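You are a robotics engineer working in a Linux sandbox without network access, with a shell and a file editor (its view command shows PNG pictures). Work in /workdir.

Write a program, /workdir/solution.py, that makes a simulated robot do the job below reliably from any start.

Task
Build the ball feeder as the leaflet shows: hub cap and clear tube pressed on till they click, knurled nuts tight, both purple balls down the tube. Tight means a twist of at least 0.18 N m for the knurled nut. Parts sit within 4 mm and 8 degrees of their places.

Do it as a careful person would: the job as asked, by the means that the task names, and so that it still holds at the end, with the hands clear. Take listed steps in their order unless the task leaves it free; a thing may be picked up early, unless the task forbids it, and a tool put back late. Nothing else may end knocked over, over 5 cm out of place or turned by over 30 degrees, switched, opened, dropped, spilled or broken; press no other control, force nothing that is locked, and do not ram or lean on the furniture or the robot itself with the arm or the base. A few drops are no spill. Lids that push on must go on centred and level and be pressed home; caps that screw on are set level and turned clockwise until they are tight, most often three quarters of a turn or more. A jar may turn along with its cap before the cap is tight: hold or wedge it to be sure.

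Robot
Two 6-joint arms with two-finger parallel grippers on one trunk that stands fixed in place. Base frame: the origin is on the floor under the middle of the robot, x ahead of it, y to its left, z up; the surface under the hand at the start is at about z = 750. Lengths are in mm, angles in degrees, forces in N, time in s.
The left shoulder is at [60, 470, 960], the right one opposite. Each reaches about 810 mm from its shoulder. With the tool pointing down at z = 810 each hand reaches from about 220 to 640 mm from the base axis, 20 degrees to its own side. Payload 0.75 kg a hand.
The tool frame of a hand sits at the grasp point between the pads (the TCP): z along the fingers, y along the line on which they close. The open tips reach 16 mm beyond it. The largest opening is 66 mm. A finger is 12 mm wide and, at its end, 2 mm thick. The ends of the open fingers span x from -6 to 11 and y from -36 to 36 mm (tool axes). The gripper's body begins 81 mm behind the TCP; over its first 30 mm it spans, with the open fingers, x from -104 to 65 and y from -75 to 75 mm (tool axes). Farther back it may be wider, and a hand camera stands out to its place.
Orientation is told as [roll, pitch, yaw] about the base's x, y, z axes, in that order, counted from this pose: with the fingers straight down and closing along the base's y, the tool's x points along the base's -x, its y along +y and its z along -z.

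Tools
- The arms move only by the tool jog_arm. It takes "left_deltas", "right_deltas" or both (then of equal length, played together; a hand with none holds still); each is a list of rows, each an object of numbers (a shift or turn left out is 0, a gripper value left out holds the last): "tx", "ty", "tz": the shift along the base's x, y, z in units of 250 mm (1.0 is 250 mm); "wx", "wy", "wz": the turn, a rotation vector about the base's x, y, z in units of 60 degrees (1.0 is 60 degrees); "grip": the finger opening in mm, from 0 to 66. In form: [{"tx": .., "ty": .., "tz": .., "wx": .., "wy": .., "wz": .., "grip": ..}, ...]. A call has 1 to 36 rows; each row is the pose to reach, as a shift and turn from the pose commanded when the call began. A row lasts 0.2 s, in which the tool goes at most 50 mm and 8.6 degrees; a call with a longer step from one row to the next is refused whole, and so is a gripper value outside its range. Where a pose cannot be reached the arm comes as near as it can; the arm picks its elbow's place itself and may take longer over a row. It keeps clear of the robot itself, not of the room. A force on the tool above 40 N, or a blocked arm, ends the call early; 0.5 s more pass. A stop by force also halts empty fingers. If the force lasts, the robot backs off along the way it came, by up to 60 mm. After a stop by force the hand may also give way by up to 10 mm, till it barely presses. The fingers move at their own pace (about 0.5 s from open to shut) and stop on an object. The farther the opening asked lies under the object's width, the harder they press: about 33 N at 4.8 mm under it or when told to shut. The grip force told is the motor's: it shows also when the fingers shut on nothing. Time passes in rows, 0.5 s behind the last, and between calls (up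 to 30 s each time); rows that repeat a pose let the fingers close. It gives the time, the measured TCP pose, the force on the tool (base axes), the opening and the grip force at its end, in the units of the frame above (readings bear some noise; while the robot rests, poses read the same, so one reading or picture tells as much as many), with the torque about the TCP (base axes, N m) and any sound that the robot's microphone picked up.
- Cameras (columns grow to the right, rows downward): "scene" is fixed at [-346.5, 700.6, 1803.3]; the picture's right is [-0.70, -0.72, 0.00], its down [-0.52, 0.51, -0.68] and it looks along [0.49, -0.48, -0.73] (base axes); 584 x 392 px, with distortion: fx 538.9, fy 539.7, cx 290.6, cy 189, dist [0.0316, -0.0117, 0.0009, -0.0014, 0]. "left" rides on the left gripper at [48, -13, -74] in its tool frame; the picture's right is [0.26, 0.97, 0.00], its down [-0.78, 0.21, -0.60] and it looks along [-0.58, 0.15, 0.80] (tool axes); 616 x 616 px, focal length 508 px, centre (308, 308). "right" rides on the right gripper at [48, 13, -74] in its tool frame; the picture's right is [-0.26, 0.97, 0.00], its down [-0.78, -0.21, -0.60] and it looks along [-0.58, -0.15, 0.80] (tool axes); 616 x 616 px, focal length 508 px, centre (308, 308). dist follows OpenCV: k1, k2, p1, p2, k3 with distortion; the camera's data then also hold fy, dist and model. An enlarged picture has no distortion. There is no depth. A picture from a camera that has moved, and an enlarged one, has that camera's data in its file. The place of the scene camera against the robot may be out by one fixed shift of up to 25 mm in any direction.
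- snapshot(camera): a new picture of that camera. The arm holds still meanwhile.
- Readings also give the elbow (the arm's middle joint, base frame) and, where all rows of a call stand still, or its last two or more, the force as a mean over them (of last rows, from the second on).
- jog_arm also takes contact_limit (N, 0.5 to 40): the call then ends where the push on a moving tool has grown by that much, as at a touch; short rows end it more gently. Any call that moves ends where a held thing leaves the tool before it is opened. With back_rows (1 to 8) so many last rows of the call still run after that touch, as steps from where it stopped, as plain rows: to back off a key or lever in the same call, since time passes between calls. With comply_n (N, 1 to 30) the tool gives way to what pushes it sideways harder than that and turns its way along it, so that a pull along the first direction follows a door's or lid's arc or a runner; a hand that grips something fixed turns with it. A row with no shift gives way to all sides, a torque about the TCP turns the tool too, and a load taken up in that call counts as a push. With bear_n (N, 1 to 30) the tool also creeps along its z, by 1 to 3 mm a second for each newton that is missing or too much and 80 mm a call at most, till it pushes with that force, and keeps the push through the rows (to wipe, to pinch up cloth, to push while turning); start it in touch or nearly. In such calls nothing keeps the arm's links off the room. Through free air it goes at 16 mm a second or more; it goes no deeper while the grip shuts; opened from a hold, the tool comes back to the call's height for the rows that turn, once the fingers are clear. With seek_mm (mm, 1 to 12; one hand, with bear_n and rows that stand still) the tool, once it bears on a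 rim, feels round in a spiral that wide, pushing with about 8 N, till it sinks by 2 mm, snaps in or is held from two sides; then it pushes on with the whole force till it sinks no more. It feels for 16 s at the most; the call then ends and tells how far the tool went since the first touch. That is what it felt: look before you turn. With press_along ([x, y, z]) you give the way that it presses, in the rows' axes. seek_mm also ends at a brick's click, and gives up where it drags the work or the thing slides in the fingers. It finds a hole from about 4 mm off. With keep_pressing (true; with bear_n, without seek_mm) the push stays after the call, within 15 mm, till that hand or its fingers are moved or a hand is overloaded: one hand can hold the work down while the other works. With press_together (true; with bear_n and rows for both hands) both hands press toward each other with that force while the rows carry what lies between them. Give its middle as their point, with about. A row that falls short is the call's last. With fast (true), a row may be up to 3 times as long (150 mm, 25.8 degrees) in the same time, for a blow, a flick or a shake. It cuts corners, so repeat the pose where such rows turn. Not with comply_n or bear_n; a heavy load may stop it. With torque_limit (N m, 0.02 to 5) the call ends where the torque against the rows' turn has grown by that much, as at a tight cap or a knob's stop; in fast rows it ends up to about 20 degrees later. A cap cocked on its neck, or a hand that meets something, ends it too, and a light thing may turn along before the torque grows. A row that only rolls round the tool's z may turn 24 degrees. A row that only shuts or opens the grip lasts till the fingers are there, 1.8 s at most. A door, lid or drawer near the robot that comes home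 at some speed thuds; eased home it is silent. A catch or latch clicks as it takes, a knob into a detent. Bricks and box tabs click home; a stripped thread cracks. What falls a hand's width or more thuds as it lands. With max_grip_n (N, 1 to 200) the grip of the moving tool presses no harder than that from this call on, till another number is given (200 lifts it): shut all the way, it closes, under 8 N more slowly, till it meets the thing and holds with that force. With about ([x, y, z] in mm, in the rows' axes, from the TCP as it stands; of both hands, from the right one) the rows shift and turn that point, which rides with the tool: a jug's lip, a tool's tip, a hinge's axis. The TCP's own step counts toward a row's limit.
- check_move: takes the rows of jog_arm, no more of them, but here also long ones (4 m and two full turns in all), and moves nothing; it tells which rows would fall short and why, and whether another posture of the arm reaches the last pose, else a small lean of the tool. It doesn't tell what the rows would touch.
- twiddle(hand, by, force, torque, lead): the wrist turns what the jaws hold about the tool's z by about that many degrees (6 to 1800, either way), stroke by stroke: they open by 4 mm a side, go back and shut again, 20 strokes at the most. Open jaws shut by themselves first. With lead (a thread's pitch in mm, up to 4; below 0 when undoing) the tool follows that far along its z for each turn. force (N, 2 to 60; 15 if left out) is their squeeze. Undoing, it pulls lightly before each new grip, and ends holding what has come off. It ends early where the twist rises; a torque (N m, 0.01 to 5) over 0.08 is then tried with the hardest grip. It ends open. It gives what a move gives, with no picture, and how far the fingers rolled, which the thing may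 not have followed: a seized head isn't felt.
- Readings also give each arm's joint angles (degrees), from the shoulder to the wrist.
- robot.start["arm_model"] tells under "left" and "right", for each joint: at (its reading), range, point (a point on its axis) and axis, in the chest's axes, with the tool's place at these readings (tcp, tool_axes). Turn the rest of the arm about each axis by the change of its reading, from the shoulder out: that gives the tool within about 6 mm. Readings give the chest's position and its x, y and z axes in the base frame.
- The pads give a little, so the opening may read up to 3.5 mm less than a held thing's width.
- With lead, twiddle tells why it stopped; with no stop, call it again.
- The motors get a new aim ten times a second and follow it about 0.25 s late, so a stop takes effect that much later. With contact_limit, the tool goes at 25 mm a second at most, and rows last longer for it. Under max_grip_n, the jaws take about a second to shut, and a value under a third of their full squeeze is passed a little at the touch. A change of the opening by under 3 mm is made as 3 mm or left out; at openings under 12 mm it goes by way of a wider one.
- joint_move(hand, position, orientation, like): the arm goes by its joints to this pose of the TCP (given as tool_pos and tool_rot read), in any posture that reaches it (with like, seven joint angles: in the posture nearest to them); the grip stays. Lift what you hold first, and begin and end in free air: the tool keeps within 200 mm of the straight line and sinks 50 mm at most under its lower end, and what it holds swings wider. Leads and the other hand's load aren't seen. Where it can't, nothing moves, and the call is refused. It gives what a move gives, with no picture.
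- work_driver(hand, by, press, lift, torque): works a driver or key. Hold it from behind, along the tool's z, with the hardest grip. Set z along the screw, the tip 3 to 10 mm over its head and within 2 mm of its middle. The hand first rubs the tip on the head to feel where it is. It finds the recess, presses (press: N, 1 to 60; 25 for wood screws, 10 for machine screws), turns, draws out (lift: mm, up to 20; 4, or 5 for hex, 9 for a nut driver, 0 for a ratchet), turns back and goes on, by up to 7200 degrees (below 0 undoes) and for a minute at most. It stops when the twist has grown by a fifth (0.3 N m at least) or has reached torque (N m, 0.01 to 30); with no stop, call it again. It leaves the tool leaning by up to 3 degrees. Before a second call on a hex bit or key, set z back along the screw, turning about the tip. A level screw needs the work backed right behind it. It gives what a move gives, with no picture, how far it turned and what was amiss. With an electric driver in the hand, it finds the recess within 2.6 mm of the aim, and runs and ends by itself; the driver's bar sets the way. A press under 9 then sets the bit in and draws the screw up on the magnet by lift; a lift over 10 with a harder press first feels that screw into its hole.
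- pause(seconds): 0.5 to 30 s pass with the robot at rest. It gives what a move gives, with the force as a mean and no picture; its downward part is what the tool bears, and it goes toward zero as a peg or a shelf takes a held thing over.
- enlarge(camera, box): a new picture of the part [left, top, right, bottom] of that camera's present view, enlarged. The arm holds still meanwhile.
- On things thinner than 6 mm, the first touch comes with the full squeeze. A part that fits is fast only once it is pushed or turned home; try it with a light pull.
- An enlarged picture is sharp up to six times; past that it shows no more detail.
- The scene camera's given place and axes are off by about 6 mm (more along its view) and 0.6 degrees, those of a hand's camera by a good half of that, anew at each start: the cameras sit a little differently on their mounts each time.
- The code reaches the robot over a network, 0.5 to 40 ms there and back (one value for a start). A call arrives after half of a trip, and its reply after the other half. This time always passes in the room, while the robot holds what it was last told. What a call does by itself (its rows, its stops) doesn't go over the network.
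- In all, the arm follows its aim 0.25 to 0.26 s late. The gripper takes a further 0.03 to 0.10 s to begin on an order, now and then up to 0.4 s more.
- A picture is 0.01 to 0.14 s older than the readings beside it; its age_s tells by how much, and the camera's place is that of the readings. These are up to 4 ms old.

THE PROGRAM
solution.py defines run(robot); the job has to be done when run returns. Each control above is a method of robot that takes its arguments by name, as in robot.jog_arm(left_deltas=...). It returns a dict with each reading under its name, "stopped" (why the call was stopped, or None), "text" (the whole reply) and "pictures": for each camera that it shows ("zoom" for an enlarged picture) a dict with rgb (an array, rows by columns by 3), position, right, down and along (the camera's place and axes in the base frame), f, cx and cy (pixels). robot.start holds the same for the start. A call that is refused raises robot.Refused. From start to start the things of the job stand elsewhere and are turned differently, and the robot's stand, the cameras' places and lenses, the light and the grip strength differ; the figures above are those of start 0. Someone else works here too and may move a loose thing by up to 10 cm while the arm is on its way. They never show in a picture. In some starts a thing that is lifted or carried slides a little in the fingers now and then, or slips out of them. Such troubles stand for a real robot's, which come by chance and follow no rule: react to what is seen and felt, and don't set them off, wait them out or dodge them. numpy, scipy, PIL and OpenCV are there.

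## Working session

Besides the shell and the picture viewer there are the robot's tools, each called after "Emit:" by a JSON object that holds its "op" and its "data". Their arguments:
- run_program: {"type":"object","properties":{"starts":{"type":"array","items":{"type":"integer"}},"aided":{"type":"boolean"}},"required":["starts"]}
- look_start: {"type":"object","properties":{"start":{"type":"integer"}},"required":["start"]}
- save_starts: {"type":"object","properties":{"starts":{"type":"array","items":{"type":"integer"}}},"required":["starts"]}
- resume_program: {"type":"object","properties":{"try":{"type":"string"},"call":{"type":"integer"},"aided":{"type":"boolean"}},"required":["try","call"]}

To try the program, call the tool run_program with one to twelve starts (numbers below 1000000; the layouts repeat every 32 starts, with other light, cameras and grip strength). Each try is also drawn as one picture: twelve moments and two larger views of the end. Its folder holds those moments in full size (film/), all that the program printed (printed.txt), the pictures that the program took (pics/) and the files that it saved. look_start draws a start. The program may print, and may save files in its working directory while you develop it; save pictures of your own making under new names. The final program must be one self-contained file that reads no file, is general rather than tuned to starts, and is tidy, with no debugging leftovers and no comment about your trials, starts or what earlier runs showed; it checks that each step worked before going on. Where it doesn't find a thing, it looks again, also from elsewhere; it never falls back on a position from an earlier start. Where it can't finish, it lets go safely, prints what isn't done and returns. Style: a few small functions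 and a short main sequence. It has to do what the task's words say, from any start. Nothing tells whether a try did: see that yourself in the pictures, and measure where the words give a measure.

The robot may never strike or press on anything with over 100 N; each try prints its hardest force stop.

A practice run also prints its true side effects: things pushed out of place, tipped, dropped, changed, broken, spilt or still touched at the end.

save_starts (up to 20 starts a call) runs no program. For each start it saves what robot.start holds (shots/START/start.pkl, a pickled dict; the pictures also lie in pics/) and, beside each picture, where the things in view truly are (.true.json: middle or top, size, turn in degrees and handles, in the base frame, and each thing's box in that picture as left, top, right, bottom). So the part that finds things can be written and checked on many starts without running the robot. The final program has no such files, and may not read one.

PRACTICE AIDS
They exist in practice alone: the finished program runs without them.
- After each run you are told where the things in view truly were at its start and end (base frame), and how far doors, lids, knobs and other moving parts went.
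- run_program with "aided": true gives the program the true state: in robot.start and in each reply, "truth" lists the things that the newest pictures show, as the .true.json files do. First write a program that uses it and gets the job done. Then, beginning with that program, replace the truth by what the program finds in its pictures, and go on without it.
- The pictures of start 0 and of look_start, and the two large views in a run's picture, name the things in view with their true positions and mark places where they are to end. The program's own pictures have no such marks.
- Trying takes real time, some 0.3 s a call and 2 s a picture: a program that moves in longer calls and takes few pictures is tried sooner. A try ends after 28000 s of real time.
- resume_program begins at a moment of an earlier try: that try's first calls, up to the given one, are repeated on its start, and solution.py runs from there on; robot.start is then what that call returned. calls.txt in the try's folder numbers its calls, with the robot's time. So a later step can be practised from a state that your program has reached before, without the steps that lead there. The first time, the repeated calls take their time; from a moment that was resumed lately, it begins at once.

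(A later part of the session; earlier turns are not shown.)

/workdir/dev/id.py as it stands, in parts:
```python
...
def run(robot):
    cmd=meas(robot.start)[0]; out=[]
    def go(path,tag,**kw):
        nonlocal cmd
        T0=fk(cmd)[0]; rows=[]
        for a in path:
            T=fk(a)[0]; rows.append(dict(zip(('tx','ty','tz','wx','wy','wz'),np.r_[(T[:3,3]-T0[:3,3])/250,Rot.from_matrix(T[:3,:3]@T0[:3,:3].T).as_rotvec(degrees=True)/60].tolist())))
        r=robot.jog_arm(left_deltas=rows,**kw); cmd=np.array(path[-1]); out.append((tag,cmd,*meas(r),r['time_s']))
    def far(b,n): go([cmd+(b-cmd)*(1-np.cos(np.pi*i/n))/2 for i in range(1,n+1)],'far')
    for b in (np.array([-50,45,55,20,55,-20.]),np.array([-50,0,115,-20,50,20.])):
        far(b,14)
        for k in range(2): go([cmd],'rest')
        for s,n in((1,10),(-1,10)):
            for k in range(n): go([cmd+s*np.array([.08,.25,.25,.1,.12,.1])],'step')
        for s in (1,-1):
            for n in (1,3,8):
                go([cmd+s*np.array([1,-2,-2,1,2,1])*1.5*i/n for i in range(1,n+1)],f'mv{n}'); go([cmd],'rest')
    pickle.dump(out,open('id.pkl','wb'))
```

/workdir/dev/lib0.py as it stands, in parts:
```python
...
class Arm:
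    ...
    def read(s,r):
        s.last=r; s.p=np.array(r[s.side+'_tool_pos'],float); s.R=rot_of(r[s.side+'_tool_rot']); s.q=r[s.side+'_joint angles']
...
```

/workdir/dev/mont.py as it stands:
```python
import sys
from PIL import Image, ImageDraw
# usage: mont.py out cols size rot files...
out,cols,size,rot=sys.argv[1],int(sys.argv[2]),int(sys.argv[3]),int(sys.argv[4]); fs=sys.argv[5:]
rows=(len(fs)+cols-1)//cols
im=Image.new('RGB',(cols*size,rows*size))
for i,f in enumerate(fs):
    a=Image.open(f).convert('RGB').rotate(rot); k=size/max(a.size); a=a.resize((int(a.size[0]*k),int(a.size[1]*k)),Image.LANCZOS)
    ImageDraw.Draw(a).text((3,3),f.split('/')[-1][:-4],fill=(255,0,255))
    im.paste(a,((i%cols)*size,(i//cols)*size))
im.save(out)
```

View /workdir/start0/pics/000_scene.png

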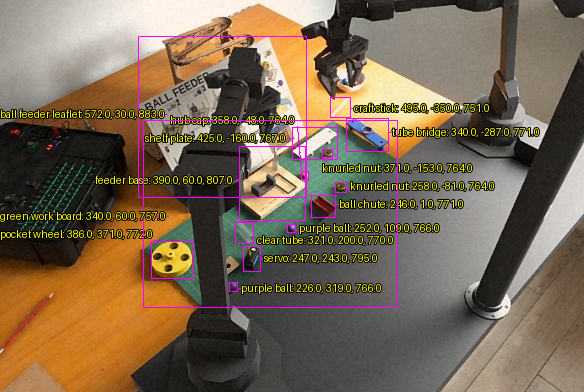

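```bash
cd /workdir; ls runs/004_start0/pics | head -80; ls runs/005_start1/pics runs/002_start0/pics runs/003_start0/pics tmp | head -120; cat shots/0/pics/000_scene.true.json | head -c 2500
```

```text
000_left.json
000_left.png
000_right.json
000_right.png
000_scene.json
000_scene.png
003_left.json
003_left.png
004_zoom.json
004_zoom.png
006_left.json
006_left.png
007_zoom.json
007_zoom.png
010_left.json
010_left.png
011_zoom.json
011_zoom.png
013_left.json
013_left.png
014_zoom.json
014_zoom.png
016_left.json
016_left.png
018_zoom.json
018_zoom.png
020_left.json
020_left.png
021_zoom.json
021_zoom.png
023_left.json
023_left.png
024_zoom.json
024_zoom.png
027_left.json
027_left.png
028_zoom.json
028_zoom.png
030_left.json
030_left.png
031_zoom.json
031_zoom.png
033_left.json
033_left.png
034_zoom.json
034_zoom.png
037_left.json
037_left.png
038_zoom.json
038_zoom.png
040_left.json
040_left.png
041_zoom.json
041_zoom.png
046_right.json
046_right.png
047_zoom.json
047_zoom.png
050_right.json
050_right.png
051_zoom.json
051_zoom.png
053_right.json
053_right.png
054_zoom.json
054_zoom.png
056_right.json
056_right.png
057_zoom.json
057_zoom.png
060_right.json
060_right.png
061_zoom.json
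061_zoom.png
063_right.json
063_right.png
064_zoom.json
064_zoom.png
066_right.json
066_right.png
runs/002_start0/pics:
000_left.json
000_left.png
000_right.json
000_right.png
000_scene.json
000_scene.png
001_zoom.json
001_zoom.png
002_zoom.json
002_zoom.png
003_zoom.json
003_zoom.png
005_left.json
005_left.png
006_zoom.json
006_zoom.png
007_zoom.json
007_zoom.png
008_zoom.json
008_zoom.png
009_zoom.json
009_zoom.png
010_zoom.json
010_zoom.png

runs/003_start0/pics:
000_left.json
000_left.png
000_right.json
000_right.png
000_scene.json
000_scene.png
003_left.json
003_left.png
004_zoom.json
004_zoom.png
005_zoom.json
005_zoom.png
006_zoom.json
006_zoom.png
007_zoom.json
007_zoom.png
008_zoom.json
008_zoom.png
009_zoom.json
009_zoom.png
011_left.json
011_left.png
012_zoom.json
012_zoom.png
013_zoom.json
013_zoom.png
014_zoom.json
014_zoom.png
015_zoom.json
015_zoom.png
016_zoom.json
016_zoom.png
017_zoom.json
017_zoom.png
020_left.json
020_left.png
021_zoom.json
021_zoom.png
022_zoom.json
022_zoom.png
023_zoom.json
023_zoom.png
024_zoom.json
024_zoom.png
025_zoom.json
025_zoom.png
026_zoom.json
026_zoom.png

runs/005_start1/pics:
000_left.json
000_left.png
000_right.json
000_right.png
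000_scene.json
000_scene.png

tmp:
a.png
poses4.pkl
v
{"time_s": 0.0, "things": [{"name": "servo", "centre": [247.0, 243.0, 795.0], "size": [54.0, 20.0, 76.0], "yaw": 115.0, "tilt": 0, "foot_top_z": [757.0, 833.0], "box": [243, 246, 260, 271]}, {"name": "ball chute", "centre": [246.0, 1.0, 771.0], "size": [27.0, 66.0, 28.0], "yaw": 82.0, "tilt": 0, "foot_top_z": [757.0, 785.0], "box": [311, 195, 335, 217]}, {"name": "shelf plate", "centre": [425.0, -160.0, 767.0], "size": [144.0, 40.0, 5.0], "yaw": -90.0, "tilt": 0, "foot_top_z": [765.0, 770.0], "box": [292, 127, 337, 159]}, {"name": "pocket wheel", "centre": [386.0, 371.0, 772.0], "size": [91.0, 91.0, 30.0], "yaw": 42.0, "tilt": 0, "foot_top_z": [757.0, 787.0], "box": [151, 241, 192, 278]}, {"name": "tube bridge", "centre": [340.0, -287.0, 771.0], "size": [144.0, 34.0, 35.0], "yaw": -9.0, "tilt": 3, "foot_top_z": [749.0, 793.0], "box": [346, 118, 388, 151]}, {"name": "purple ball", "centre": [252.0, 109.0, 766.0], "size": [19.0, 19.0, 19.0], "yaw": -154.0, "tilt": 0, "foot_top_z": [757.0, 776.0], "box": [287, 224, 295, 232]}, {"name": "purple ball", "centre": [226.0, 319.0, 766.0], "size": [19.0, 19.0, 19.0], "yaw": -16.0, "tilt": 0, "foot_top_z": [757.0, 776.0], "box": [229, 282, 237, 291]}, {"name": "knurled nut", "centre": [258.0, -81.0, 764.0], "size": [26.0, 26.0, 14.0], "yaw": 32.0, "tilt": 0, "foot_top_z": [757.0, 771.0], "box": [335, 182, 346, 192]}, {"name": "knurled nut", "centre": [371.0, -153.0, 764.0], "size": [26.0, 26.0, 14.0], "yaw": -88.0, "tilt": 0, "foot_top_z": [757.0, 771.0], "box": [322, 149, 332, 157]}, {"name": "hub cap", "centre": [358.0, -48.0, 764.0], "size": [18.0, 18.0, 14.0], "yaw": -9.0, "tilt": 0, "foot_top_z": [757.0, 771.0], "box": [301, 171, 308, 179]}, {"name": "clear tube", "centre":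 [321.0, 200.0, 770.0], "size": [26.0, 26.0, 52.0], "yaw": 77.0, "tilt": 90, "foot_top_z": [757.0, 783.0], "box": [235, 222, 253, 243]}, {"name": "feeder base", "centre": [390.0, 60.0, 807.0], "size": [160.0, 124.0, 99.0], "yaw": -90.0, "tilt": 0, "foot_top_z": [757.0, 856.0], "box": [239, 146, 305, 220]}, {"name": "green work board", "centre": [340.0, 60.0, 757.0], "size": [680.0, 250.0, 15.0], "yaw": -90.0, "tilt": 0, "foot_top_z": [750.0, 765.0], "box": [143, 120, 397, 307]}, {"name": "ball feeder leaflet", "centre": [572.0, 30.0, 883.0], "size": [420.0, 193.0, 265.0], "yaw": -90.0, "tilt": 0, "foot_top_z": [750.0, 1015.0], "box": [138, 36, 306, 197]}, {"name": "craft stick", "centre": [495.0, -350.0, 751.0], "size": [114.0, 10.0, 2.0], "ya
```

```bash
cd /workdir; python3 dev/mont.py tmp/a.png 4 400 180 $(ls runs/004_start0/pics/0*_left.png runs/004_start0/pics/0*_right.png | grep -v 000_ | head -16); python3 dev/mont.py tmp/b.png 4 400 180 $(ls runs/003_start0/pics/0*_zoom.png | head -12)
```

```text
(no output)
```

View /workdir/tmp/a.png

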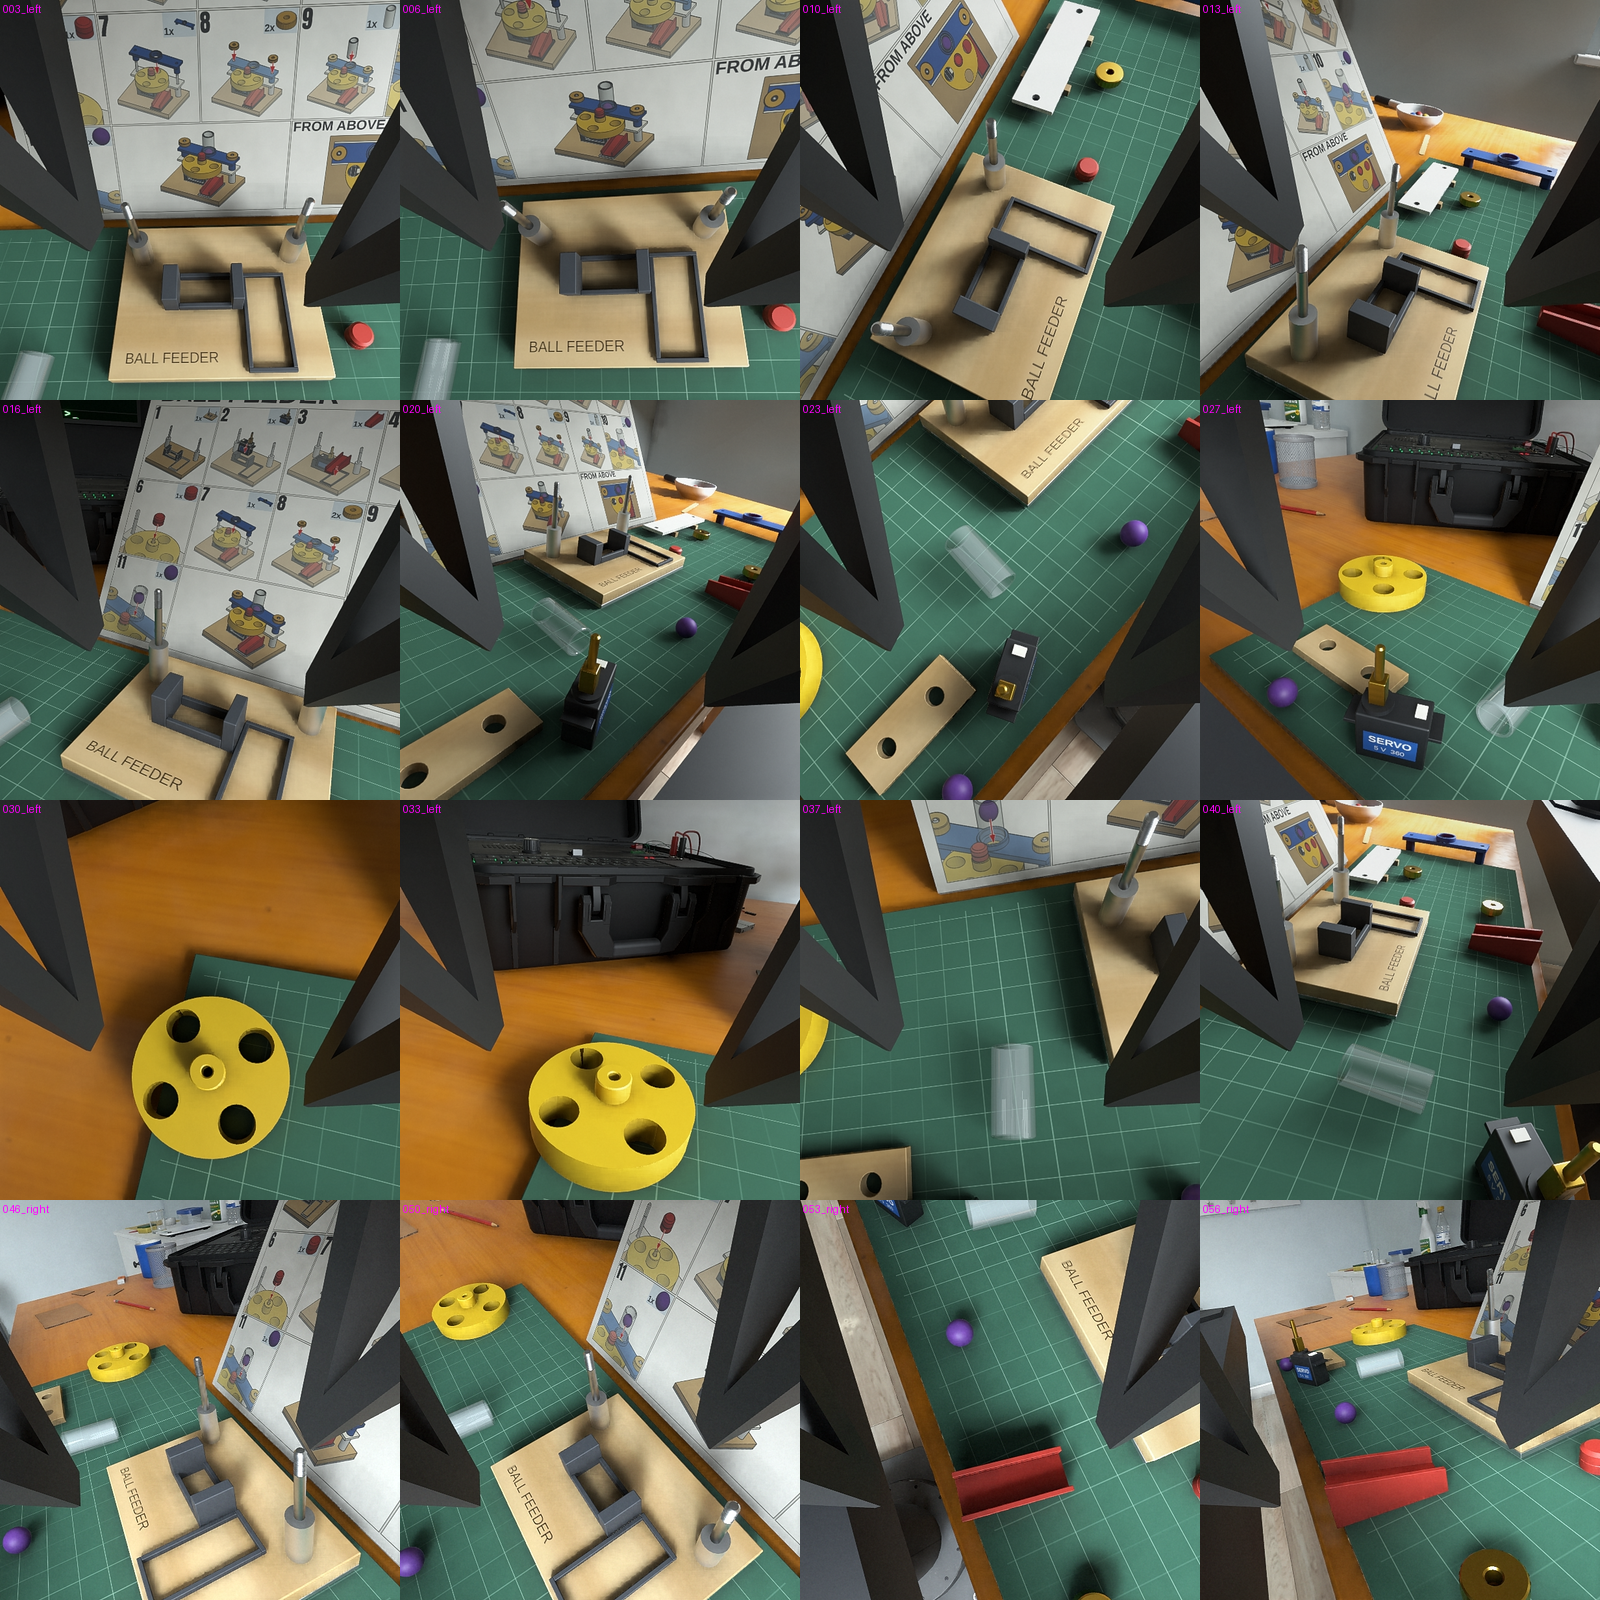

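View /workdir/tmp/b.png

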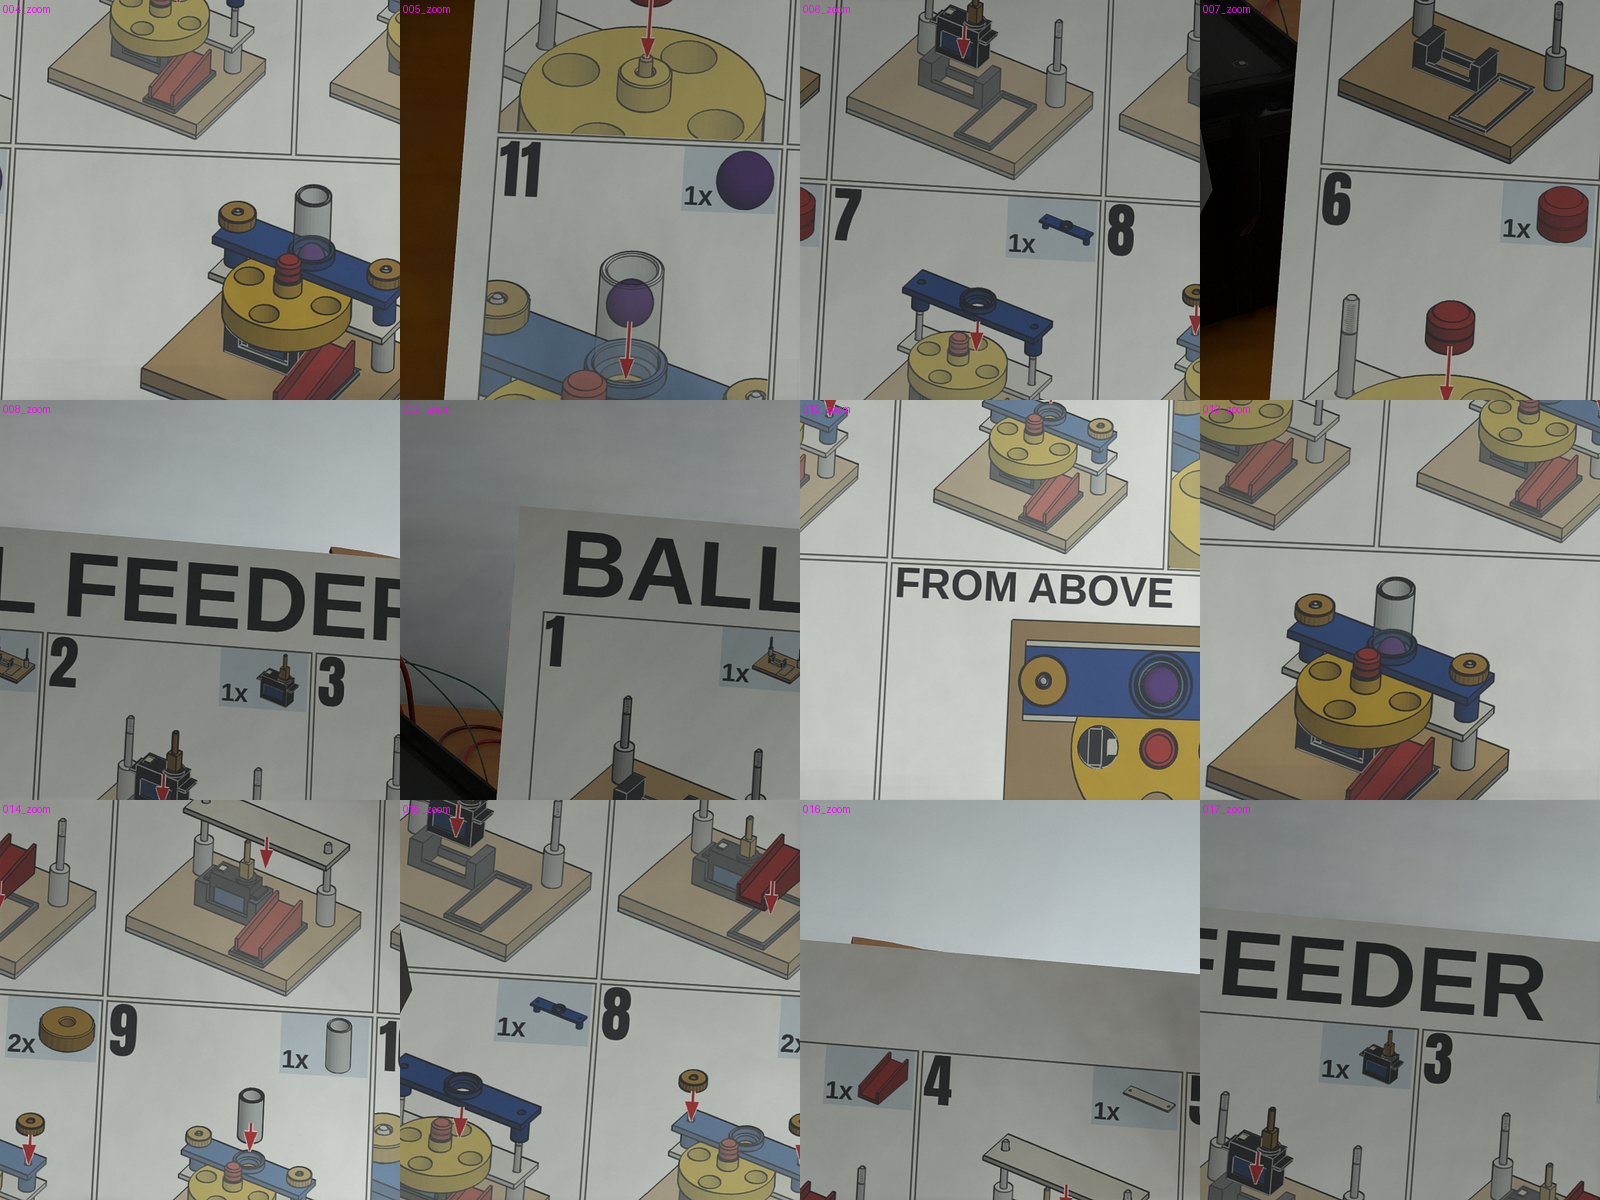

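```bash
cd /workdir; python3 - <<'E'
s=open('dev/id.py').read()
s=s.replace("*1.5*i/n","*0.7*i/n")
s=s.replace("    for b in (np.array([-50,45","    try:\n      for b in (np.array([-50,45")
a,b=s.split("    try:\n")
lines=b.split('\n')
out=[]
for i,l in enumerate(lines):
    if l.startswith('    pickle.dump'): out.append('    finally:\n    '+l)
    elif i==0: out.append('  '+l)
    else: out.append('    '+l if l else l)
open('dev/id.py','w').write(a+"    try:\n"+'\n'.join(out))
E
tail -12 dev/id.py; cp dev/id.py solution.py; cat runs/007_start0/calls.txt | head -30; cat runs/007_start0/printed.txt | tail
```

```text
    def far(b,n): go([cmd+(b-cmd)*(1-np.cos(np.pi*i/n))/2 for i in range(1,n+1)],'far')
    try:
        for b in (np.array([-50,45,55,20,55,-20.]),np.array([-50,0,115,-20,50,20.])):
            far(b,14)
            for k in range(2): go([cmd],'rest')
            for s,n in((1,10),(-1,10)):
                for k in range(n): go([cmd+s*np.array([.08,.25,.25,.1,.12,.1])],'step')
            for s in (1,-1):
                for n in (1,3,8):
                    go([cmd+s*np.array([1,-2,-2,1,2,1])*0.7*i/n for i in range(1,n+1)],f'mv{n}'); go([cmd],'rest')
    finally:
        pickle.dump(out,open('id.pkl','wb'))
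1 3.4 s jog_arm
2 4.1 s jog_arm
3 4.8 s jog_arm
4 5.5 s jog_arm
5 6.3 s jog_arm
6 7.0 s jog_arm
7 7.7 s jog_arm
8 8.5 s jog_arm
9 9.2 s jog_arm
10 10.1 s jog_arm
11 10.9 s jog_arm
12 11.7 s jog_arm
13 12.4 s jog_arm
14 13.2 s jog_arm
15 13.9 s jog_arm
16 14.6 s jog_arm
17 15.3 s jog_arm
18 16.1 s jog_arm
19 16.8 s jog_arm
20 17.5 s jog_arm
21 18.2 s jog_arm
22 19.2 s jog_arm
23 20.0 s jog_arm
    go([cmd+s*np.array([1,-2,-2,1,2,1])*1.5*i/n for i in range(1,n+1)],f'mv{n}'); go([cmd],'rest')
    ~~^^^^^^^^^^^^^^^^^^^^^^^^^^^^^^^^^^^^^^^^^^^^^^^^^^^^^^^^^^^^^^^^^^^^^^^^^^
  File "solution.py", line 26, in go
    r=robot.jog_arm(left_deltas=rows,**kw); cmd=np.array(path[-1]); out.append((tag,cmd,*meas(r),r['time_s']))
           ~~~~~~~~~~~~^^
Refused: row 1 steps farther than a row can; nothing moved
```

Emit:
{"op": "run_program", "data": {"starts": [0,5]}}

```text
start 0: the program ran to its end; ended at 64 s after 70 calls; force stops 0; side effects: none; picture: runs/008_start0/film.png
truly, at the start (base frame, mm): servo middle [247.0, 243.0, 795.0], turned 115.0 degrees; ball chute middle [246.0, 1.0, 771.0], turned 82.0 degrees; shelf plate middle [425.0, -160.0, 767.0], turned -90.0 degrees; pocket wheel middle [386.0, 371.0, 772.0], turned 42.0 degrees; tube bridge middle [340.0, -287.0, 771.0], turned -9.0 degrees; purple ball middle [252.0, 109.0, 766.0], turned -154.0 degrees; purple ball middle [226.0, 319.0, 766.0], turned -16.0 degrees; knurled nut middle [258.0, -81.0, 764.0], turned 32.0 degrees; knurled nut middle [371.0, -153.0, 764.0], turned -88.0 degrees; hub cap middle [358.0, -48.0, 764.0], turned -9.0 degrees; clear tube middle [321.0, 200.0, 770.0], turned 77.0 degrees; feeder base middle [390.0, 60.0, 807.0], turned -90.0 degrees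; green work board middle [340.0, 60.0, 757.0], turned -90.0 degrees; ball feeder leaflet middle [572.0, 30.0, 883.0], turned -90.0 degrees; craft stick middle [495.0, -350.0, 751.0], turned -78.0 degrees; green ball middle [539.0, -437.0, 769.0], turned 90.0 degrees
truly, at the end (base frame, mm): servo middle [247.0, 243.0, 795.0], turned 115.0 degrees; ball chute middle [246.0, 1.0, 771.0], turned 82.0 degrees; shelf plate middle [425.0, -160.0, 767.0], turned -90.0 degrees; pocket wheel middle [386.0, 371.0, 772.0], turned 42.0 degrees; tube bridge middle [340.0, -287.0, 771.0], turned -9.0 degrees; purple ball middle [252.0, 109.0, 766.0], turned -154.0 degrees; purple ball middle [226.0, 319.0, 766.0], turned -16.0 degrees; knurled nut middle [258.0, -81.0, 764.0], turned 32.0 degrees; knurled nut middle [371.0, -153.0, 764.0], turned -88.0 degrees; hub cap middle [358.0, -48.0, 764.0], turned -9.0 degrees; clear tube middle [321.0, 200.0, 770.0], turned 77.0 degrees; green work board middle [340.0, 60.0, 757.0], turned -90.0 degrees; feeder base middle [390.0, 60.0, 807.0], turned -90.0 degrees; ball feeder leaflet middle [573.0, 29.0, 883.0], turned -90.0 degrees; craft stick middle [495.0, -350.0, 751.0], turned -78.0 degrees; green ball middle [539.0, -437.0, 769.0], turned 90.0 degrees
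truly, parts that move: right arrow key slides from 0 (shut) to 2 (open) mm: -0 at the start, -0 to -0 on the way, -0 at the end; carrying handle turns from 0 (shut) to 90 (open) degrees: 0 at the start, 0 to 0 on the way, 0 at the end

start 5: the program ran to its end; ended at 63 s after 70 calls; force stops 0; side effects: none; picture: runs/008_start5/film.png
truly, at the start (base frame, mm): servo middle [384.0, 1.0, 795.0], turned -55.0 degrees; ball chute middle [385.0, -153.0, 771.0], turned -21.0 degrees; shelf plate middle [525.0, -210.0, 767.0], turned -90.0 degrees; pocket wheel middle [516.0, 313.0, 772.0], turned -152.0 degrees; tube bridge middle [452.0, -210.0, 774.0], turned -90.0 degrees; purple ball middle [332.0, 179.0, 766.0], turned 142.0 degrees; purple ball middle [500.0, 168.0, 766.0], turned 109.0 degrees; knurled nut middle [327.0, -242.0, 764.0], turned -13.0 degrees; knurled nut middle [434.0, -328.0, 764.0], turned 5.0 degrees; hub cap middle [321.0, -8.0, 764.0], turned -38.0 degrees; clear tube middle [352.0, -299.0, 770.0], turned -5.0 degrees; green work board middle [440.0, 10.0, 757.0], turned -90.0 degrees; feeder base middle [490.0, 10.0, 807.0], turned -90.0 degrees; ball feeder leaflet middle [672.0, -20.0, 883.0], turned -90.0 degrees; craft stick middle [595.0, -400.0, 751.0], turned -78.0 degrees
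truly, at the end (base frame, mm): servo middle [384.0, 1.0, 795.0], turned -55.0 degrees; ball chute middle [385.0, -153.0, 771.0], turned -21.0 degrees; shelf plate middle [525.0, -210.0, 767.0], turned -90.0 degrees; pocket wheel middle [516.0, 313.0, 772.0], turned -152.0 degrees; tube bridge middle [452.0, -210.0, 774.0], turned -90.0 degrees; purple ball middle [332.0, 179.0, 766.0], turned 142.0 degrees; purple ball middle [500.0, 168.0, 766.0], turned 109.0 degrees; knurled nut middle [327.0, -242.0, 764.0], turned -13.0 degrees; knurled nut middle [434.0, -328.0, 764.0], turned 5.0 degrees; hub cap middle [321.0, -8.0, 764.0], turned -37.0 degrees; clear tube middle [355.0, -299.0, 770.0], turned -5.0 degrees; green work board middle [440.0, 10.0, 757.0], turned -90.0 degrees; feeder base middle [490.0, 10.0, 807.0], turned -90.0 degrees; craft stick middle [595.0, -400.0, 751.0], turned -78.0 degrees; ball feeder leaflet middle [672.0, -20.0, 883.0], turned -90.0 degrees
truly, parts that move: carrying handle turns from 0 (shut) to 90 (open) degrees: 0 at the start, 0 to 0 on the way, 0 at the end; right arrow key slides from 0 (shut) to 2 (open) mm: -0 at the start, -0 to -0 on the way, -0 at the end; down arrow key slides from 0 (shut) to 2 (open) mm: -0 at the start, -0 to -0 on the way, -0 at the end
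```

```bash
cd /workdir; python3 - <<'E'
import pickle,numpy as np
np.set_printoptions(precision=2,suppress=True,linewidth=220,floatmode='fixed',sign=' ')
for s in (0,5):
    o=pickle.load(open(f'runs/008_start{s}/id.pkl','rb'))
    print('start',s)
    for tag,cmd,a,tau,e,t in (o if s==0 else o[:35]):
        print(f'{tag:5s}{t:5.1f}',a-cmd,'tau',tau)
E
```

```text
start 0
far    3.4 [ 0.07 -0.44  1.01 -1.52  0.13  0.87] tau [ 0.27  0.57  1.74 -0.14  1.33 -0.02]
rest   4.1 [ 0.08 -0.43  1.00 -1.51  0.10  0.87] tau [ 0.07 -0.06  0.92 -0.09  0.85  0.00]
rest   4.8 [ 0.08 -0.43  0.98 -1.51  0.10  0.87] tau [ 0.65  0.57  1.38 -0.03  1.06 -0.03]
step   5.5 [ 0.12 -0.43  0.66 -1.31 -0.41  0.77] tau [-0.03 -0.59  0.17 -0.04  0.35 -0.01]
step   6.2 [ 0.05 -0.60  1.10 -1.00 -0.74  0.68] tau [-0.52 -0.06 -0.14 -0.14 -0.07  0.00]
step   7.0 [ 0.09 -0.48  0.95 -1.10 -0.45  0.89] tau [ 0.33  0.57  1.39 -0.14  0.94 -0.07]
step   7.7 [ 0.10 -0.69  0.87 -1.11 -0.71  0.98] tau [-0.32 -0.24 -0.08 -0.05 -0.00  0.01]
step   8.4 [ 0.06 -0.62  0.64 -1.11 -0.73  0.90] tau [-0.39 -1.08 -0.73 -0.09 -0.25 -0.06]
step   9.2 [-0.01 -0.71  0.90 -0.92 -0.83  0.76] tau [-0.20 -0.86 -0.51  0.02 -0.11  0.02]
step   9.9 [ 0.08 -0.50  0.71 -1.09 -0.55  0.88] tau [-0.16 -0.49  0.16 -0.03  0.29 -0.01]
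step  10.6 [ 0.05 -0.71  0.70 -1.21 -0.66  0.96] tau [-0.44 -4.13 -2.10  0.42 -0.06 -0.02]
step  11.4 [-0.19 -0.89  0.84 -0.89 -0.77  0.78] tau [-1.10 -1.79 -1.09 -0.00 -0.35  0.04]
step  12.2 [-0.27 -1.03  0.59 -1.01 -0.69  0.80] tau [-0.89 -2.47 -0.83  0.10  0.23  0.05]
step  12.9 [-0.21 -0.75  0.87 -0.98 -0.47  1.00] tau [-0.12 -1.64 -0.04  0.12  0.60  0.00]
step  13.6 [-0.10 -0.43  1.00 -1.00 -0.44  0.88] tau [-0.28 -1.12 -0.73  0.14 -0.11  0.01]
step  14.3 [ 0.05 -0.18  0.93 -0.99 -0.46  0.91] tau [ 0.41  0.06 -0.27  0.11 -0.18 -0.01]
step  15.2 [ 0.13  0.06  0.97 -1.01 -0.44  0.97] tau [ 0.21 -0.51 -0.53  0.18 -0.17  0.02]
step  15.9 [ 0.21  0.29  0.74 -1.11 -0.18  1.17] tau [ 0.04  0.01 -0.02  0.01  0.03  0.02]
step  16.6 [ 0.30  0.52  0.99 -1.20 -0.50  1.28] tau [ 0.04  0.81  0.77 -0.07  0.35  0.01]
step  17.4 [ 0.36  0.79  0.86 -1.30 -0.25  1.38] tau [ 0.41  0.95  0.66 -0.00  0.23 -0.00]
step  18.1 [ 0.43  0.98  1.02 -1.11 -0.41  1.27] tau [ 0.32  0.56  0.51  0.05  0.19  0.02]
step  18.8 [ 0.52  1.24  1.22 -1.09 -0.54  1.18] tau [ 0.25  1.18  0.28  0.01 -0.17  0.04]
step  19.5 [ 0.43  1.44  1.05 -1.00 -0.33  1.20] tau [ 0.16  1.08  0.28  0.02 -0.22  0.04]
mv1   20.3 [ 0.07  1.08  1.91 -1.29 -0.89  0.61] tau [ 0.48  0.61  0.36  0.01  0.05 -0.04]
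rest  21.0 [ 0.14  1.08  1.45 -1.29 -0.63  0.69] tau [ 0.15  0.68  0.26 -0.04 -0.10 -0.03]
mv3   22.1 [ 0.15  1.16  1.70 -1.37 -0.89  0.81] tau [-0.24  1.41  0.49 -0.21 -0.16 -0.04]
rest  22.8 [ 0.17  1.14  1.69 -1.38 -0.89  0.82] tau [ 0.45  1.40  0.45 -0.02 -0.19 -0.03]
mv8   25.0 [ 0.04  1.65  0.58 -1.19 -0.09  0.86] tau [-1.12  0.23 -0.94 -0.21 -1.03  0.01]
rest  25.7 [ 0.06  1.45  0.59 -1.21 -0.30  0.88] tau [-1.07  0.47 -1.14 -0.14 -1.28  0.02]
mv1   26.4 [ 0.51  0.12  0.72 -1.01 -0.40  1.10] tau [ 0.06 -0.41 -0.85  0.15 -0.55  0.00]
rest  27.2 [ 0.44  0.12  0.81 -1.01 -0.49  1.09] tau [-0.25 -0.83 -1.10  0.14 -0.62  0.05]
mv3   28.3 [ 0.39 -0.71  0.84 -0.83 -0.28  0.98] tau [-0.00 -0.37 -0.29  0.07 -0.05 -0.00]
rest  29.0 [ 0.39 -0.72  0.93 -0.92 -0.38  0.99] tau [ 1.04 -0.99 -0.71  0.41 -0.11  0.05]
mv8   31.1 [ 0.35 -0.63  0.89 -1.20 -0.58  1.07] tau [-0.21 -0.47  0.20 -0.03  0.37  0.01]
rest  31.9 [ 0.34 -0.63  0.91 -1.20 -0.58  1.07] tau [ 0.10  0.02  0.03  0.04  0.07  0.02]
far   35.2 [ 0.39  0.58 -0.39 -0.41  1.10  0.30] tau [ 0.12  0.21 -1.05 -0.04 -0.64  0.04]
rest  35.9 [ 0.40  0.55 -0.30 -0.47  1.01  0.32] tau [ 0.45  0.29 -0.75  0.15 -0.52  0.03]
rest  36.7 [ 0.40  0.55 -0.30 -0.47  1.01  0.32] tau [ 0.35 -0.09 -1.03  0.09 -0.56  0.08]
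step  37.4 [ 0.32  0.30 -0.37 -0.84  0.86  0.56] tau [ 0.13  0.54 -0.30  0.06 -0.43  0.01]
step  38.1 [ 0.37  0.06 -0.42 -1.00  0.86  0.60] tau [-0.18 -0.40 -0.83 -0.20 -0.34 -0.00]
step  38.8 [ 0.41 -0.20 -0.17 -1.10  0.72  0.69] tau [ 0.20 -0.35 -0.75 -0.07 -0.37  0.00]
step  39.6 [ 0.46 -0.46 -0.30 -1.22  0.85  0.58] tau [ 0.15 -0.41 -0.76 -0.14 -0.35 -0.05]
step  40.3 [ 0.42 -0.56 -0.25 -1.31  0.71  1.09] tau [ 0.06 -0.23 -0.18 -0.03 -0.06 -0.02]
step  41.0 [ 0.43 -0.54 -0.18 -1.41  0.70  1.09] tau [-0.20 -0.27 -0.20 -0.14 -0.03 -0.01]
step  41.8 [ 0.40 -0.48 -0.28 -0.90  0.84  0.89] tau [ 0.25 -0.19 -0.30  0.01 -0.22 -0.03]
step  42.5 [ 0.48 -0.73 -0.08 -0.98  0.74  0.91] tau [-0.08 -0.34 -0.51 -0.13 -0.17 -0.01]
step  43.2 [ 0.43 -0.64 -0.12 -1.10  0.84  0.88] tau [-0.05 -0.18  0.21 -0.02  0.15 -0.00]
step  43.9 [ 0.52 -0.74 -0.00 -1.21  0.70  0.98] tau [-0.09 -0.54 -0.45 -0.14 -0.02 -0.01]
step  44.7 [ 0.59 -0.39  0.24 -1.11  0.82  1.08] tau [ 0.09 -0.20 -0.08 -0.03  0.10 -0.01]
step  45.4 [ 0.68 -0.13  0.40 -1.20  1.05  1.41] tau [-0.19 -0.04  0.22  0.00  0.27  0.02]
step  46.1 [ 0.66  0.07  0.46 -0.83  1.00  0.76] tau [-0.04  0.86  0.78  0.11  0.19  0.02]
step  46.8 [ 0.71  0.31  0.60 -0.93  0.88  0.88] tau [-0.12  0.78  0.35  0.02 -0.00  0.00]
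step  47.6 [ 0.81  0.54  0.47 -0.90  0.91  1.01] tau [-0.21  0.35  0.17 -0.00 -0.01  0.01]
step  48.3 [ 0.81  0.67  0.42 -0.81  1.03  1.08] tau [-0.02  0.82  0.65  0.17  0.05  0.06]
step  49.0 [ 0.85  0.80  0.24 -0.82  1.16  1.18] tau [ 0.11  0.47 -0.02  0.10 -0.24  0.03]
step  49.8 [ 0.65  0.66  0.40 -0.72  0.87  0.78] tau [ 0.27  0.51  0.27  0.17 -0.02  0.02]
step  50.5 [ 0.60  0.77  0.33 -0.63  0.97  0.70] tau [ 0.20  0.64  0.18  0.13 -0.25  0.03]
step  51.2 [ 0.64  0.85  0.15 -0.59  1.08  0.80] tau [-0.24  0.89  0.43  0.02 -0.13  0.04]
mv1   51.9 [ 0.30  0.77  0.59 -1.02  0.30  0.80] tau [ 0.11  0.90  0.48  0.06 -0.14 -0.05]
rest  52.6 [ 0.32  0.78  0.50 -1.01  0.40  0.79] tau [ 0.29  0.68  0.00  0.05 -0.37 -0.04]
mv3   53.8 [ 0.50  0.87  0.30 -1.41  0.82  0.98] tau [ 0.04  0.63  0.47  0.05 -0.05  0.01]
rest  54.5 [ 0.51  0.87  0.22 -1.41  0.90  0.98] tau [-0.05  0.72  0.66  0.04  0.03 -0.04]
mv8   56.6 [ 0.21  0.89  0.21 -1.13  0.82  0.36] tau [-0.03  0.95  0.36 -0.03 -0.27 -0.05]
rest  57.4 [ 0.20  0.87  0.20 -1.14  0.80  0.37] tau [ 0.26  0.63 -0.00  0.08 -0.39  0.00]
mv1   58.1 [ 0.53 -0.43 -0.51 -0.70  1.11  0.80] tau [ 0.15 -0.66 -0.65  0.01 -0.08  0.03]
rest  58.8 [ 0.52 -0.32 -0.51 -0.70  1.10  0.80] tau [ 0.24 -0.43 -0.76  0.11 -0.24  0.10]
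mv3   59.9 [ 0.90 -0.50 -0.24 -1.14  0.79  1.18] tau [ 0.19 -0.70 -0.94 -0.01 -0.25  0.04]
rest  60.6 [ 0.89 -0.50 -0.21 -1.14  0.72  1.18] tau [-0.06 -0.37 -0.52 -0.07 -0.08  0.03]
mv8   62.8 [ 0.72 -0.53 -0.31 -1.00  0.90  1.08] tau [ 0.33 -0.53 -0.61  0.03 -0.12 -0.01]
rest  63.5 [ 0.72 -0.53 -0.29 -1.00  0.90  1.08] tau [ 0.41 -0.58 -0.50  0.12 -0.04  0.06]
start 5
far    3.5 [ 0.26 -0.66  0.37 -1.79  0.01  1.49] tau [-0.48 -0.50 -0.19 -0.11  0.04 -0.04]
rest   4.2 [ 0.25 -0.65  0.40 -1.79 -0.09  1.51] tau [-0.75 -0.74 -0.52 -0.14 -0.14  0.00]
rest   5.0 [ 0.25 -0.63  0.40 -1.79 -0.10  1.50] tau [-0.46 -1.08 -0.70  0.01 -0.15  0.00]
step   5.7 [ 0.16 -0.73  0.57 -1.72 -0.23  1.41] tau [-0.35 -0.45 -0.59 -0.05 -0.30 -0.03]
step   6.5 [ 0.25 -0.93  0.93 -1.72 -0.52  1.38] tau [ 0.03 -0.96 -0.73  0.07 -0.19 -0.01]
step   7.3 [ 0.27 -0.95  0.96 -1.72 -0.66  1.47] tau [-0.21 -0.23  0.15 -0.12  0.17 -0.05]
step   8.0 [ 0.18 -0.99  0.92 -1.41 -0.59  1.09] tau [ 0.09 -0.16 -0.22 -0.02 -0.11 -0.06]
step   8.7 [ 0.32 -1.04  0.86 -1.69 -0.71  1.41] tau [-0.13 -0.61 -0.42  0.06 -0.14  0.01]
step   9.4 [ 0.24 -0.90  1.03 -1.59 -0.42  1.51] tau [ 0.17  0.18  0.77 -0.04  0.55 -0.00]
step  10.1 [ 0.21 -0.90  0.85 -1.40 -0.42  1.20] tau [-0.59  0.00  0.38 -0.22  0.23 -0.02]
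step  10.8 [ 0.14 -1.08  1.20 -1.32 -0.77  1.07] tau [ 0.55 -0.80 -0.78  0.20 -0.27 -0.02]
step  11.5 [ 0.38 -0.97  0.94 -1.61 -0.78  1.48] tau [ 0.41 -0.11  0.07  0.12  0.09  0.03]
step  12.2 [ 0.28 -1.02  0.81 -1.52 -0.49  1.88] tau [ 0.30 -1.24 -0.36  0.18  0.18  0.02]
step  12.9 [ 0.38 -0.77  1.08 -1.41 -0.46  1.68] tau [ 0.15 -1.14 -0.72  0.17 -0.12  0.04]
step  13.6 [ 0.45 -0.52  1.31 -1.43 -0.36  1.77] tau [ 0.01 -0.45  0.22  0.07  0.37  0.07]
step  14.3 [ 0.52 -0.25  1.09 -1.43 -0.02  1.59] tau [ 0.38  0.08  0.79  0.03  0.67  0.02]
step  15.0 [ 0.52 -0.00  1.31 -1.40 -0.53  1.20] tau [-0.69  0.00 -0.77 -0.12 -0.65  0.01]
step  15.7 [ 0.57  0.26  1.36 -1.30 -0.31  1.17] tau [-0.25  0.67  0.48 -0.12  0.18  0.02]
step  16.4 [ 0.55  0.47  1.49 -1.40 -0.28  1.31] tau [-0.10  0.75  0.67 -0.07  0.25  0.02]
step  17.2 [ 0.35  0.73  0.85 -1.11  0.14  1.10] tau [ 0.29  0.62 -0.20  0.10 -0.34  0.01]
step  17.9 [ 0.45  0.76  1.11 -1.31 -0.41  1.19] tau [-0.16  0.20 -1.31  0.10 -1.18  0.02]
step  18.6 [ 0.44  0.99  0.91 -1.18 -0.15  1.11] tau [-0.40  0.31 -0.99  0.04 -0.96  0.03]
step  19.3 [ 0.41  1.01  0.81 -1.21 -0.30  1.17] tau [-0.23 -0.15 -1.36  0.10 -1.10 -0.01]
mv1   20.2 [ 0.14  1.09  0.70 -1.39  0.02  1.17] tau [ 0.12  1.16  0.24 -0.06 -0.26 -0.02]
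rest  20.9 [ 0.15  1.10  0.64 -1.49  0.04  1.29] tau [-0.04  0.85  0.09 -0.02 -0.32  0.01]
mv3   22.0 [ 0.28  1.40  0.37 -1.90  0.18  1.69] tau [-0.63  1.16  0.33 -0.20 -0.30  0.02]
rest  22.7 [ 0.28  1.40  0.30 -1.90  0.19  1.69] tau [ 0.12  1.02  0.37 -0.04 -0.15  0.00]
mv8   24.8 [ 0.25  1.49  0.32 -1.83  0.22  1.38] tau [ 0.46  1.05  0.43 -0.00 -0.09 -0.01]
rest  25.5 [ 0.26  1.47  0.31 -1.83  0.21  1.38] tau [ 0.18  0.84  0.16 -0.03 -0.26 -0.05]
mv1   26.2 [ 0.38 -0.03  0.10 -1.13  0.32  1.48] tau [-0.40 -0.29 -0.59  0.01 -0.39  0.03]
rest  26.9 [ 0.35 -0.01  0.11 -1.13  0.31  1.47] tau [ 0.17 -0.57 -0.77  0.16 -0.42  0.03]
mv3   28.1 [ 0.50 -0.89  0.72 -1.51 -0.18  1.37] tau [ 0.25 -0.58  0.01  0.07  0.27 -0.00]
rest  28.8 [ 0.50 -0.79  0.72 -1.51 -0.18  1.37] tau [-0.01  0.33  0.55 -0.03  0.34  0.00]
mv8   30.9 [ 0.57 -0.89  0.82 -1.52 -0.21  1.50] tau [ 0.17 -0.61  0.11  0.08  0.30  0.00]
rest  31.6 [ 0.57 -0.88  0.83 -1.52 -0.19  1.51] tau [-0.11 -0.27  0.10 -0.01  0.17  0.02]
```

```bash
cd /workdir; for s in $(seq 0 15); do cp shots/$s/pics/000_left.png tmp/v/L$s.png; cp shots/$s/pics/000_scene.png tmp/v/S$s.png; done; python3 dev/mont.py tmp/a.png 4 380 180 $(for s in $(seq 0 15); do echo tmp/v/L$s.png; done); python3 - <<'E'
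import pickle,numpy as np
for s in range(16):
    st=pickle.load(open(f'shots/{s}/start.pkl','rb'))
    p=st['pictures']['left'];q=st['pictures']['right']
    print(s,p['f'],p['cx'],p['cy'],q['f'],p['rgb'].shape,st['left_tool_pos'],st['left_tool_rot'],st['right_tool_pos'],st['chest position'],st['chest axes'][0])
print({k:v for k,v in p.items() if k!='rgb'}); print(st.keys())
E
```

```text
0 507.5 308.0 308.0 507.5 (616, 616, 3) [318.6, 153.1, 1035.9] [0.7, 0.5, -0.2] [326.2, -134.5, 1022.3] [-0.1, -0.0, 960.0] [1.0, -0.0002, 0.0]
1 507.5 308.0 308.0 507.5 (616, 616, 3) [351.8, 15.1, 972.0] [1.0, 0.6, -0.3] [394.4, -427.9, 1064.9] [0.0, 0.0, 959.8] [1.0, -0.0002, 0.0]
2 507.5 308.0 308.0 507.5 (616, 616, 3) [339.3, 94.6, 973.5] [0.7, 0.6, -0.2] [369.9, -193.3, 1027.7] [0.0, -0.2, 960.1] [1.0, 0.0, 0.0]
3 507.5 308.0 308.0 507.5 (616, 616, 3) [337.4, 99.6, 973.8] [0.7, 0.7, -0.2] [371.0, -189.2, 1002.5] [0.2, -0.1, 960.0] [1.0, -0.0002, 0.0]
4 507.5 308.0 308.0 507.5 (616, 616, 3) [325.5, 136.3, 1022.5] [0.8, 0.6, -0.2] [365.1, -202.3, 1027.1] [0.0, 0.0, 959.8] [1.0, -0.0002, 0.0]
5 507.5 308.0 308.0 507.5 (616, 616, 3) [350.5, 34.9, 1016.2] [0.8, 0.5, -0.3] [345.1, -234.9, 1022.3] [0.0, 0.1, 960.1] [1.0, 0.0, 0.0]
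6 507.5 308.0 308.0 507.5 (616, 616, 3) [331.0, 122.7, 1047.7] [0.8, 0.6, -0.2] [379.9, -171.9, 974.4] [0.0, -0.1, 960.1] [1.0, -0.0002, 0.0]
7 507.5 308.0 308.0 507.5 (616, 616, 3) [286.2, -23.1, 972.8] [0.9, 0.5, -0.3] [369.6, -403.2, 1066.4] [0.0, -0.0, 960.0] [1.0, -0.0002, 0.0]
8 507.5 308.0 308.0 507.5 (616, 616, 3) [402.4, 249.2, 1021.6] [0.6, 0.7, -0.1] [340.5, -91.9, 1038.6] [0.1, 0.1, 959.9] [1.0, -0.0002, 0.0]
9 507.5 308.0 308.0 507.5 (616, 616, 3) [310.7, 169.0, 1060.5] [0.7, 0.5, -0.1] [337.6, -99.9, 1000.0] [0.1, -0.0, 960.0] [1.0, -0.0002, 0.0]
10 507.5 308.0 308.0 507.5 (616, 616, 3) [344.4, 73.8, 1003.8] [0.8, 0.5, -0.2] [392.8, -373.1, 1010.2] [-0.0, 0.1, 959.9] [1.0, 0.0, 0.0]
11 507.5 308.0 308.0 507.5 (616, 616, 3) [343.8, 76.7, 1017.6] [0.8, 0.5, -0.2] [322.6, -265.9, 1103.1] [0.0, -0.0, 960.2] [1.0, -0.0002, 0.0]
12 507.5 308.0 308.0 507.5 (616, 616, 3) [336.7, 105.0, 1045.7] [0.8, 0.5, -0.2] [323.8, -140.0, 1026.4] [-0.0, 0.2, 959.9] [1.0, -0.0002, 0.0]
13 507.5 308.0 308.0 507.5 (616, 616, 3) [350.9, 24.1, 972.4] [0.9, 0.6, -0.4] [340.3, -242.4, 1077.8] [0.1, 0.1, 960.0] [1.0, -0.0002, 0.0]
14 507.5 308.0 308.0 507.5 (616, 616, 3) [339.0, 95.9, 973.3] [0.7, 0.6, -0.3] [428.4, -353.6, 1014.6] [-0.0, 0.1, 960.0] [1.0, -0.0002, 0.0]
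15 507.5 308.0 308.0 507.5 (616, 616, 3) [285.0, -31.5, 971.7] [0.9, 0.5, -0.3] [305.8, -379.9, 1085.3] [-0.0, -0.0, 959.9] [1.0, 0.0, 0.0]
{'position': array([ 237. ,  -45.4, 1046.7]), 'right': array([-0.2486,  0.9685,  0.0178]), 'down': array([0.7832, 0.1902, 0.5919]), 'along': array([ 0.5699,  0.1612, -0.8058]), 'f': 507.5, 'cx': 308.0, 'cy': 308.0, 'age_s': 0.118}
dict_keys(['stopped', 'text', 'time_s', 'left_tool_pos', 'left_tool_rot', 'left_contact_force', 'left_ft_torque', 'left_finger_gap', 'left_grasp_force', 'left_joint angles', 'left_elbow', 'right_tool_pos', 'right_tool_rot', 'right_contact_force', 'right_ft_torque', 'right_finger_gap', 'right_grasp_force', 'right_joint angles', 'right_elbow', 'chest position', 'chest axes', 'pictures', 'arm_model'])
```

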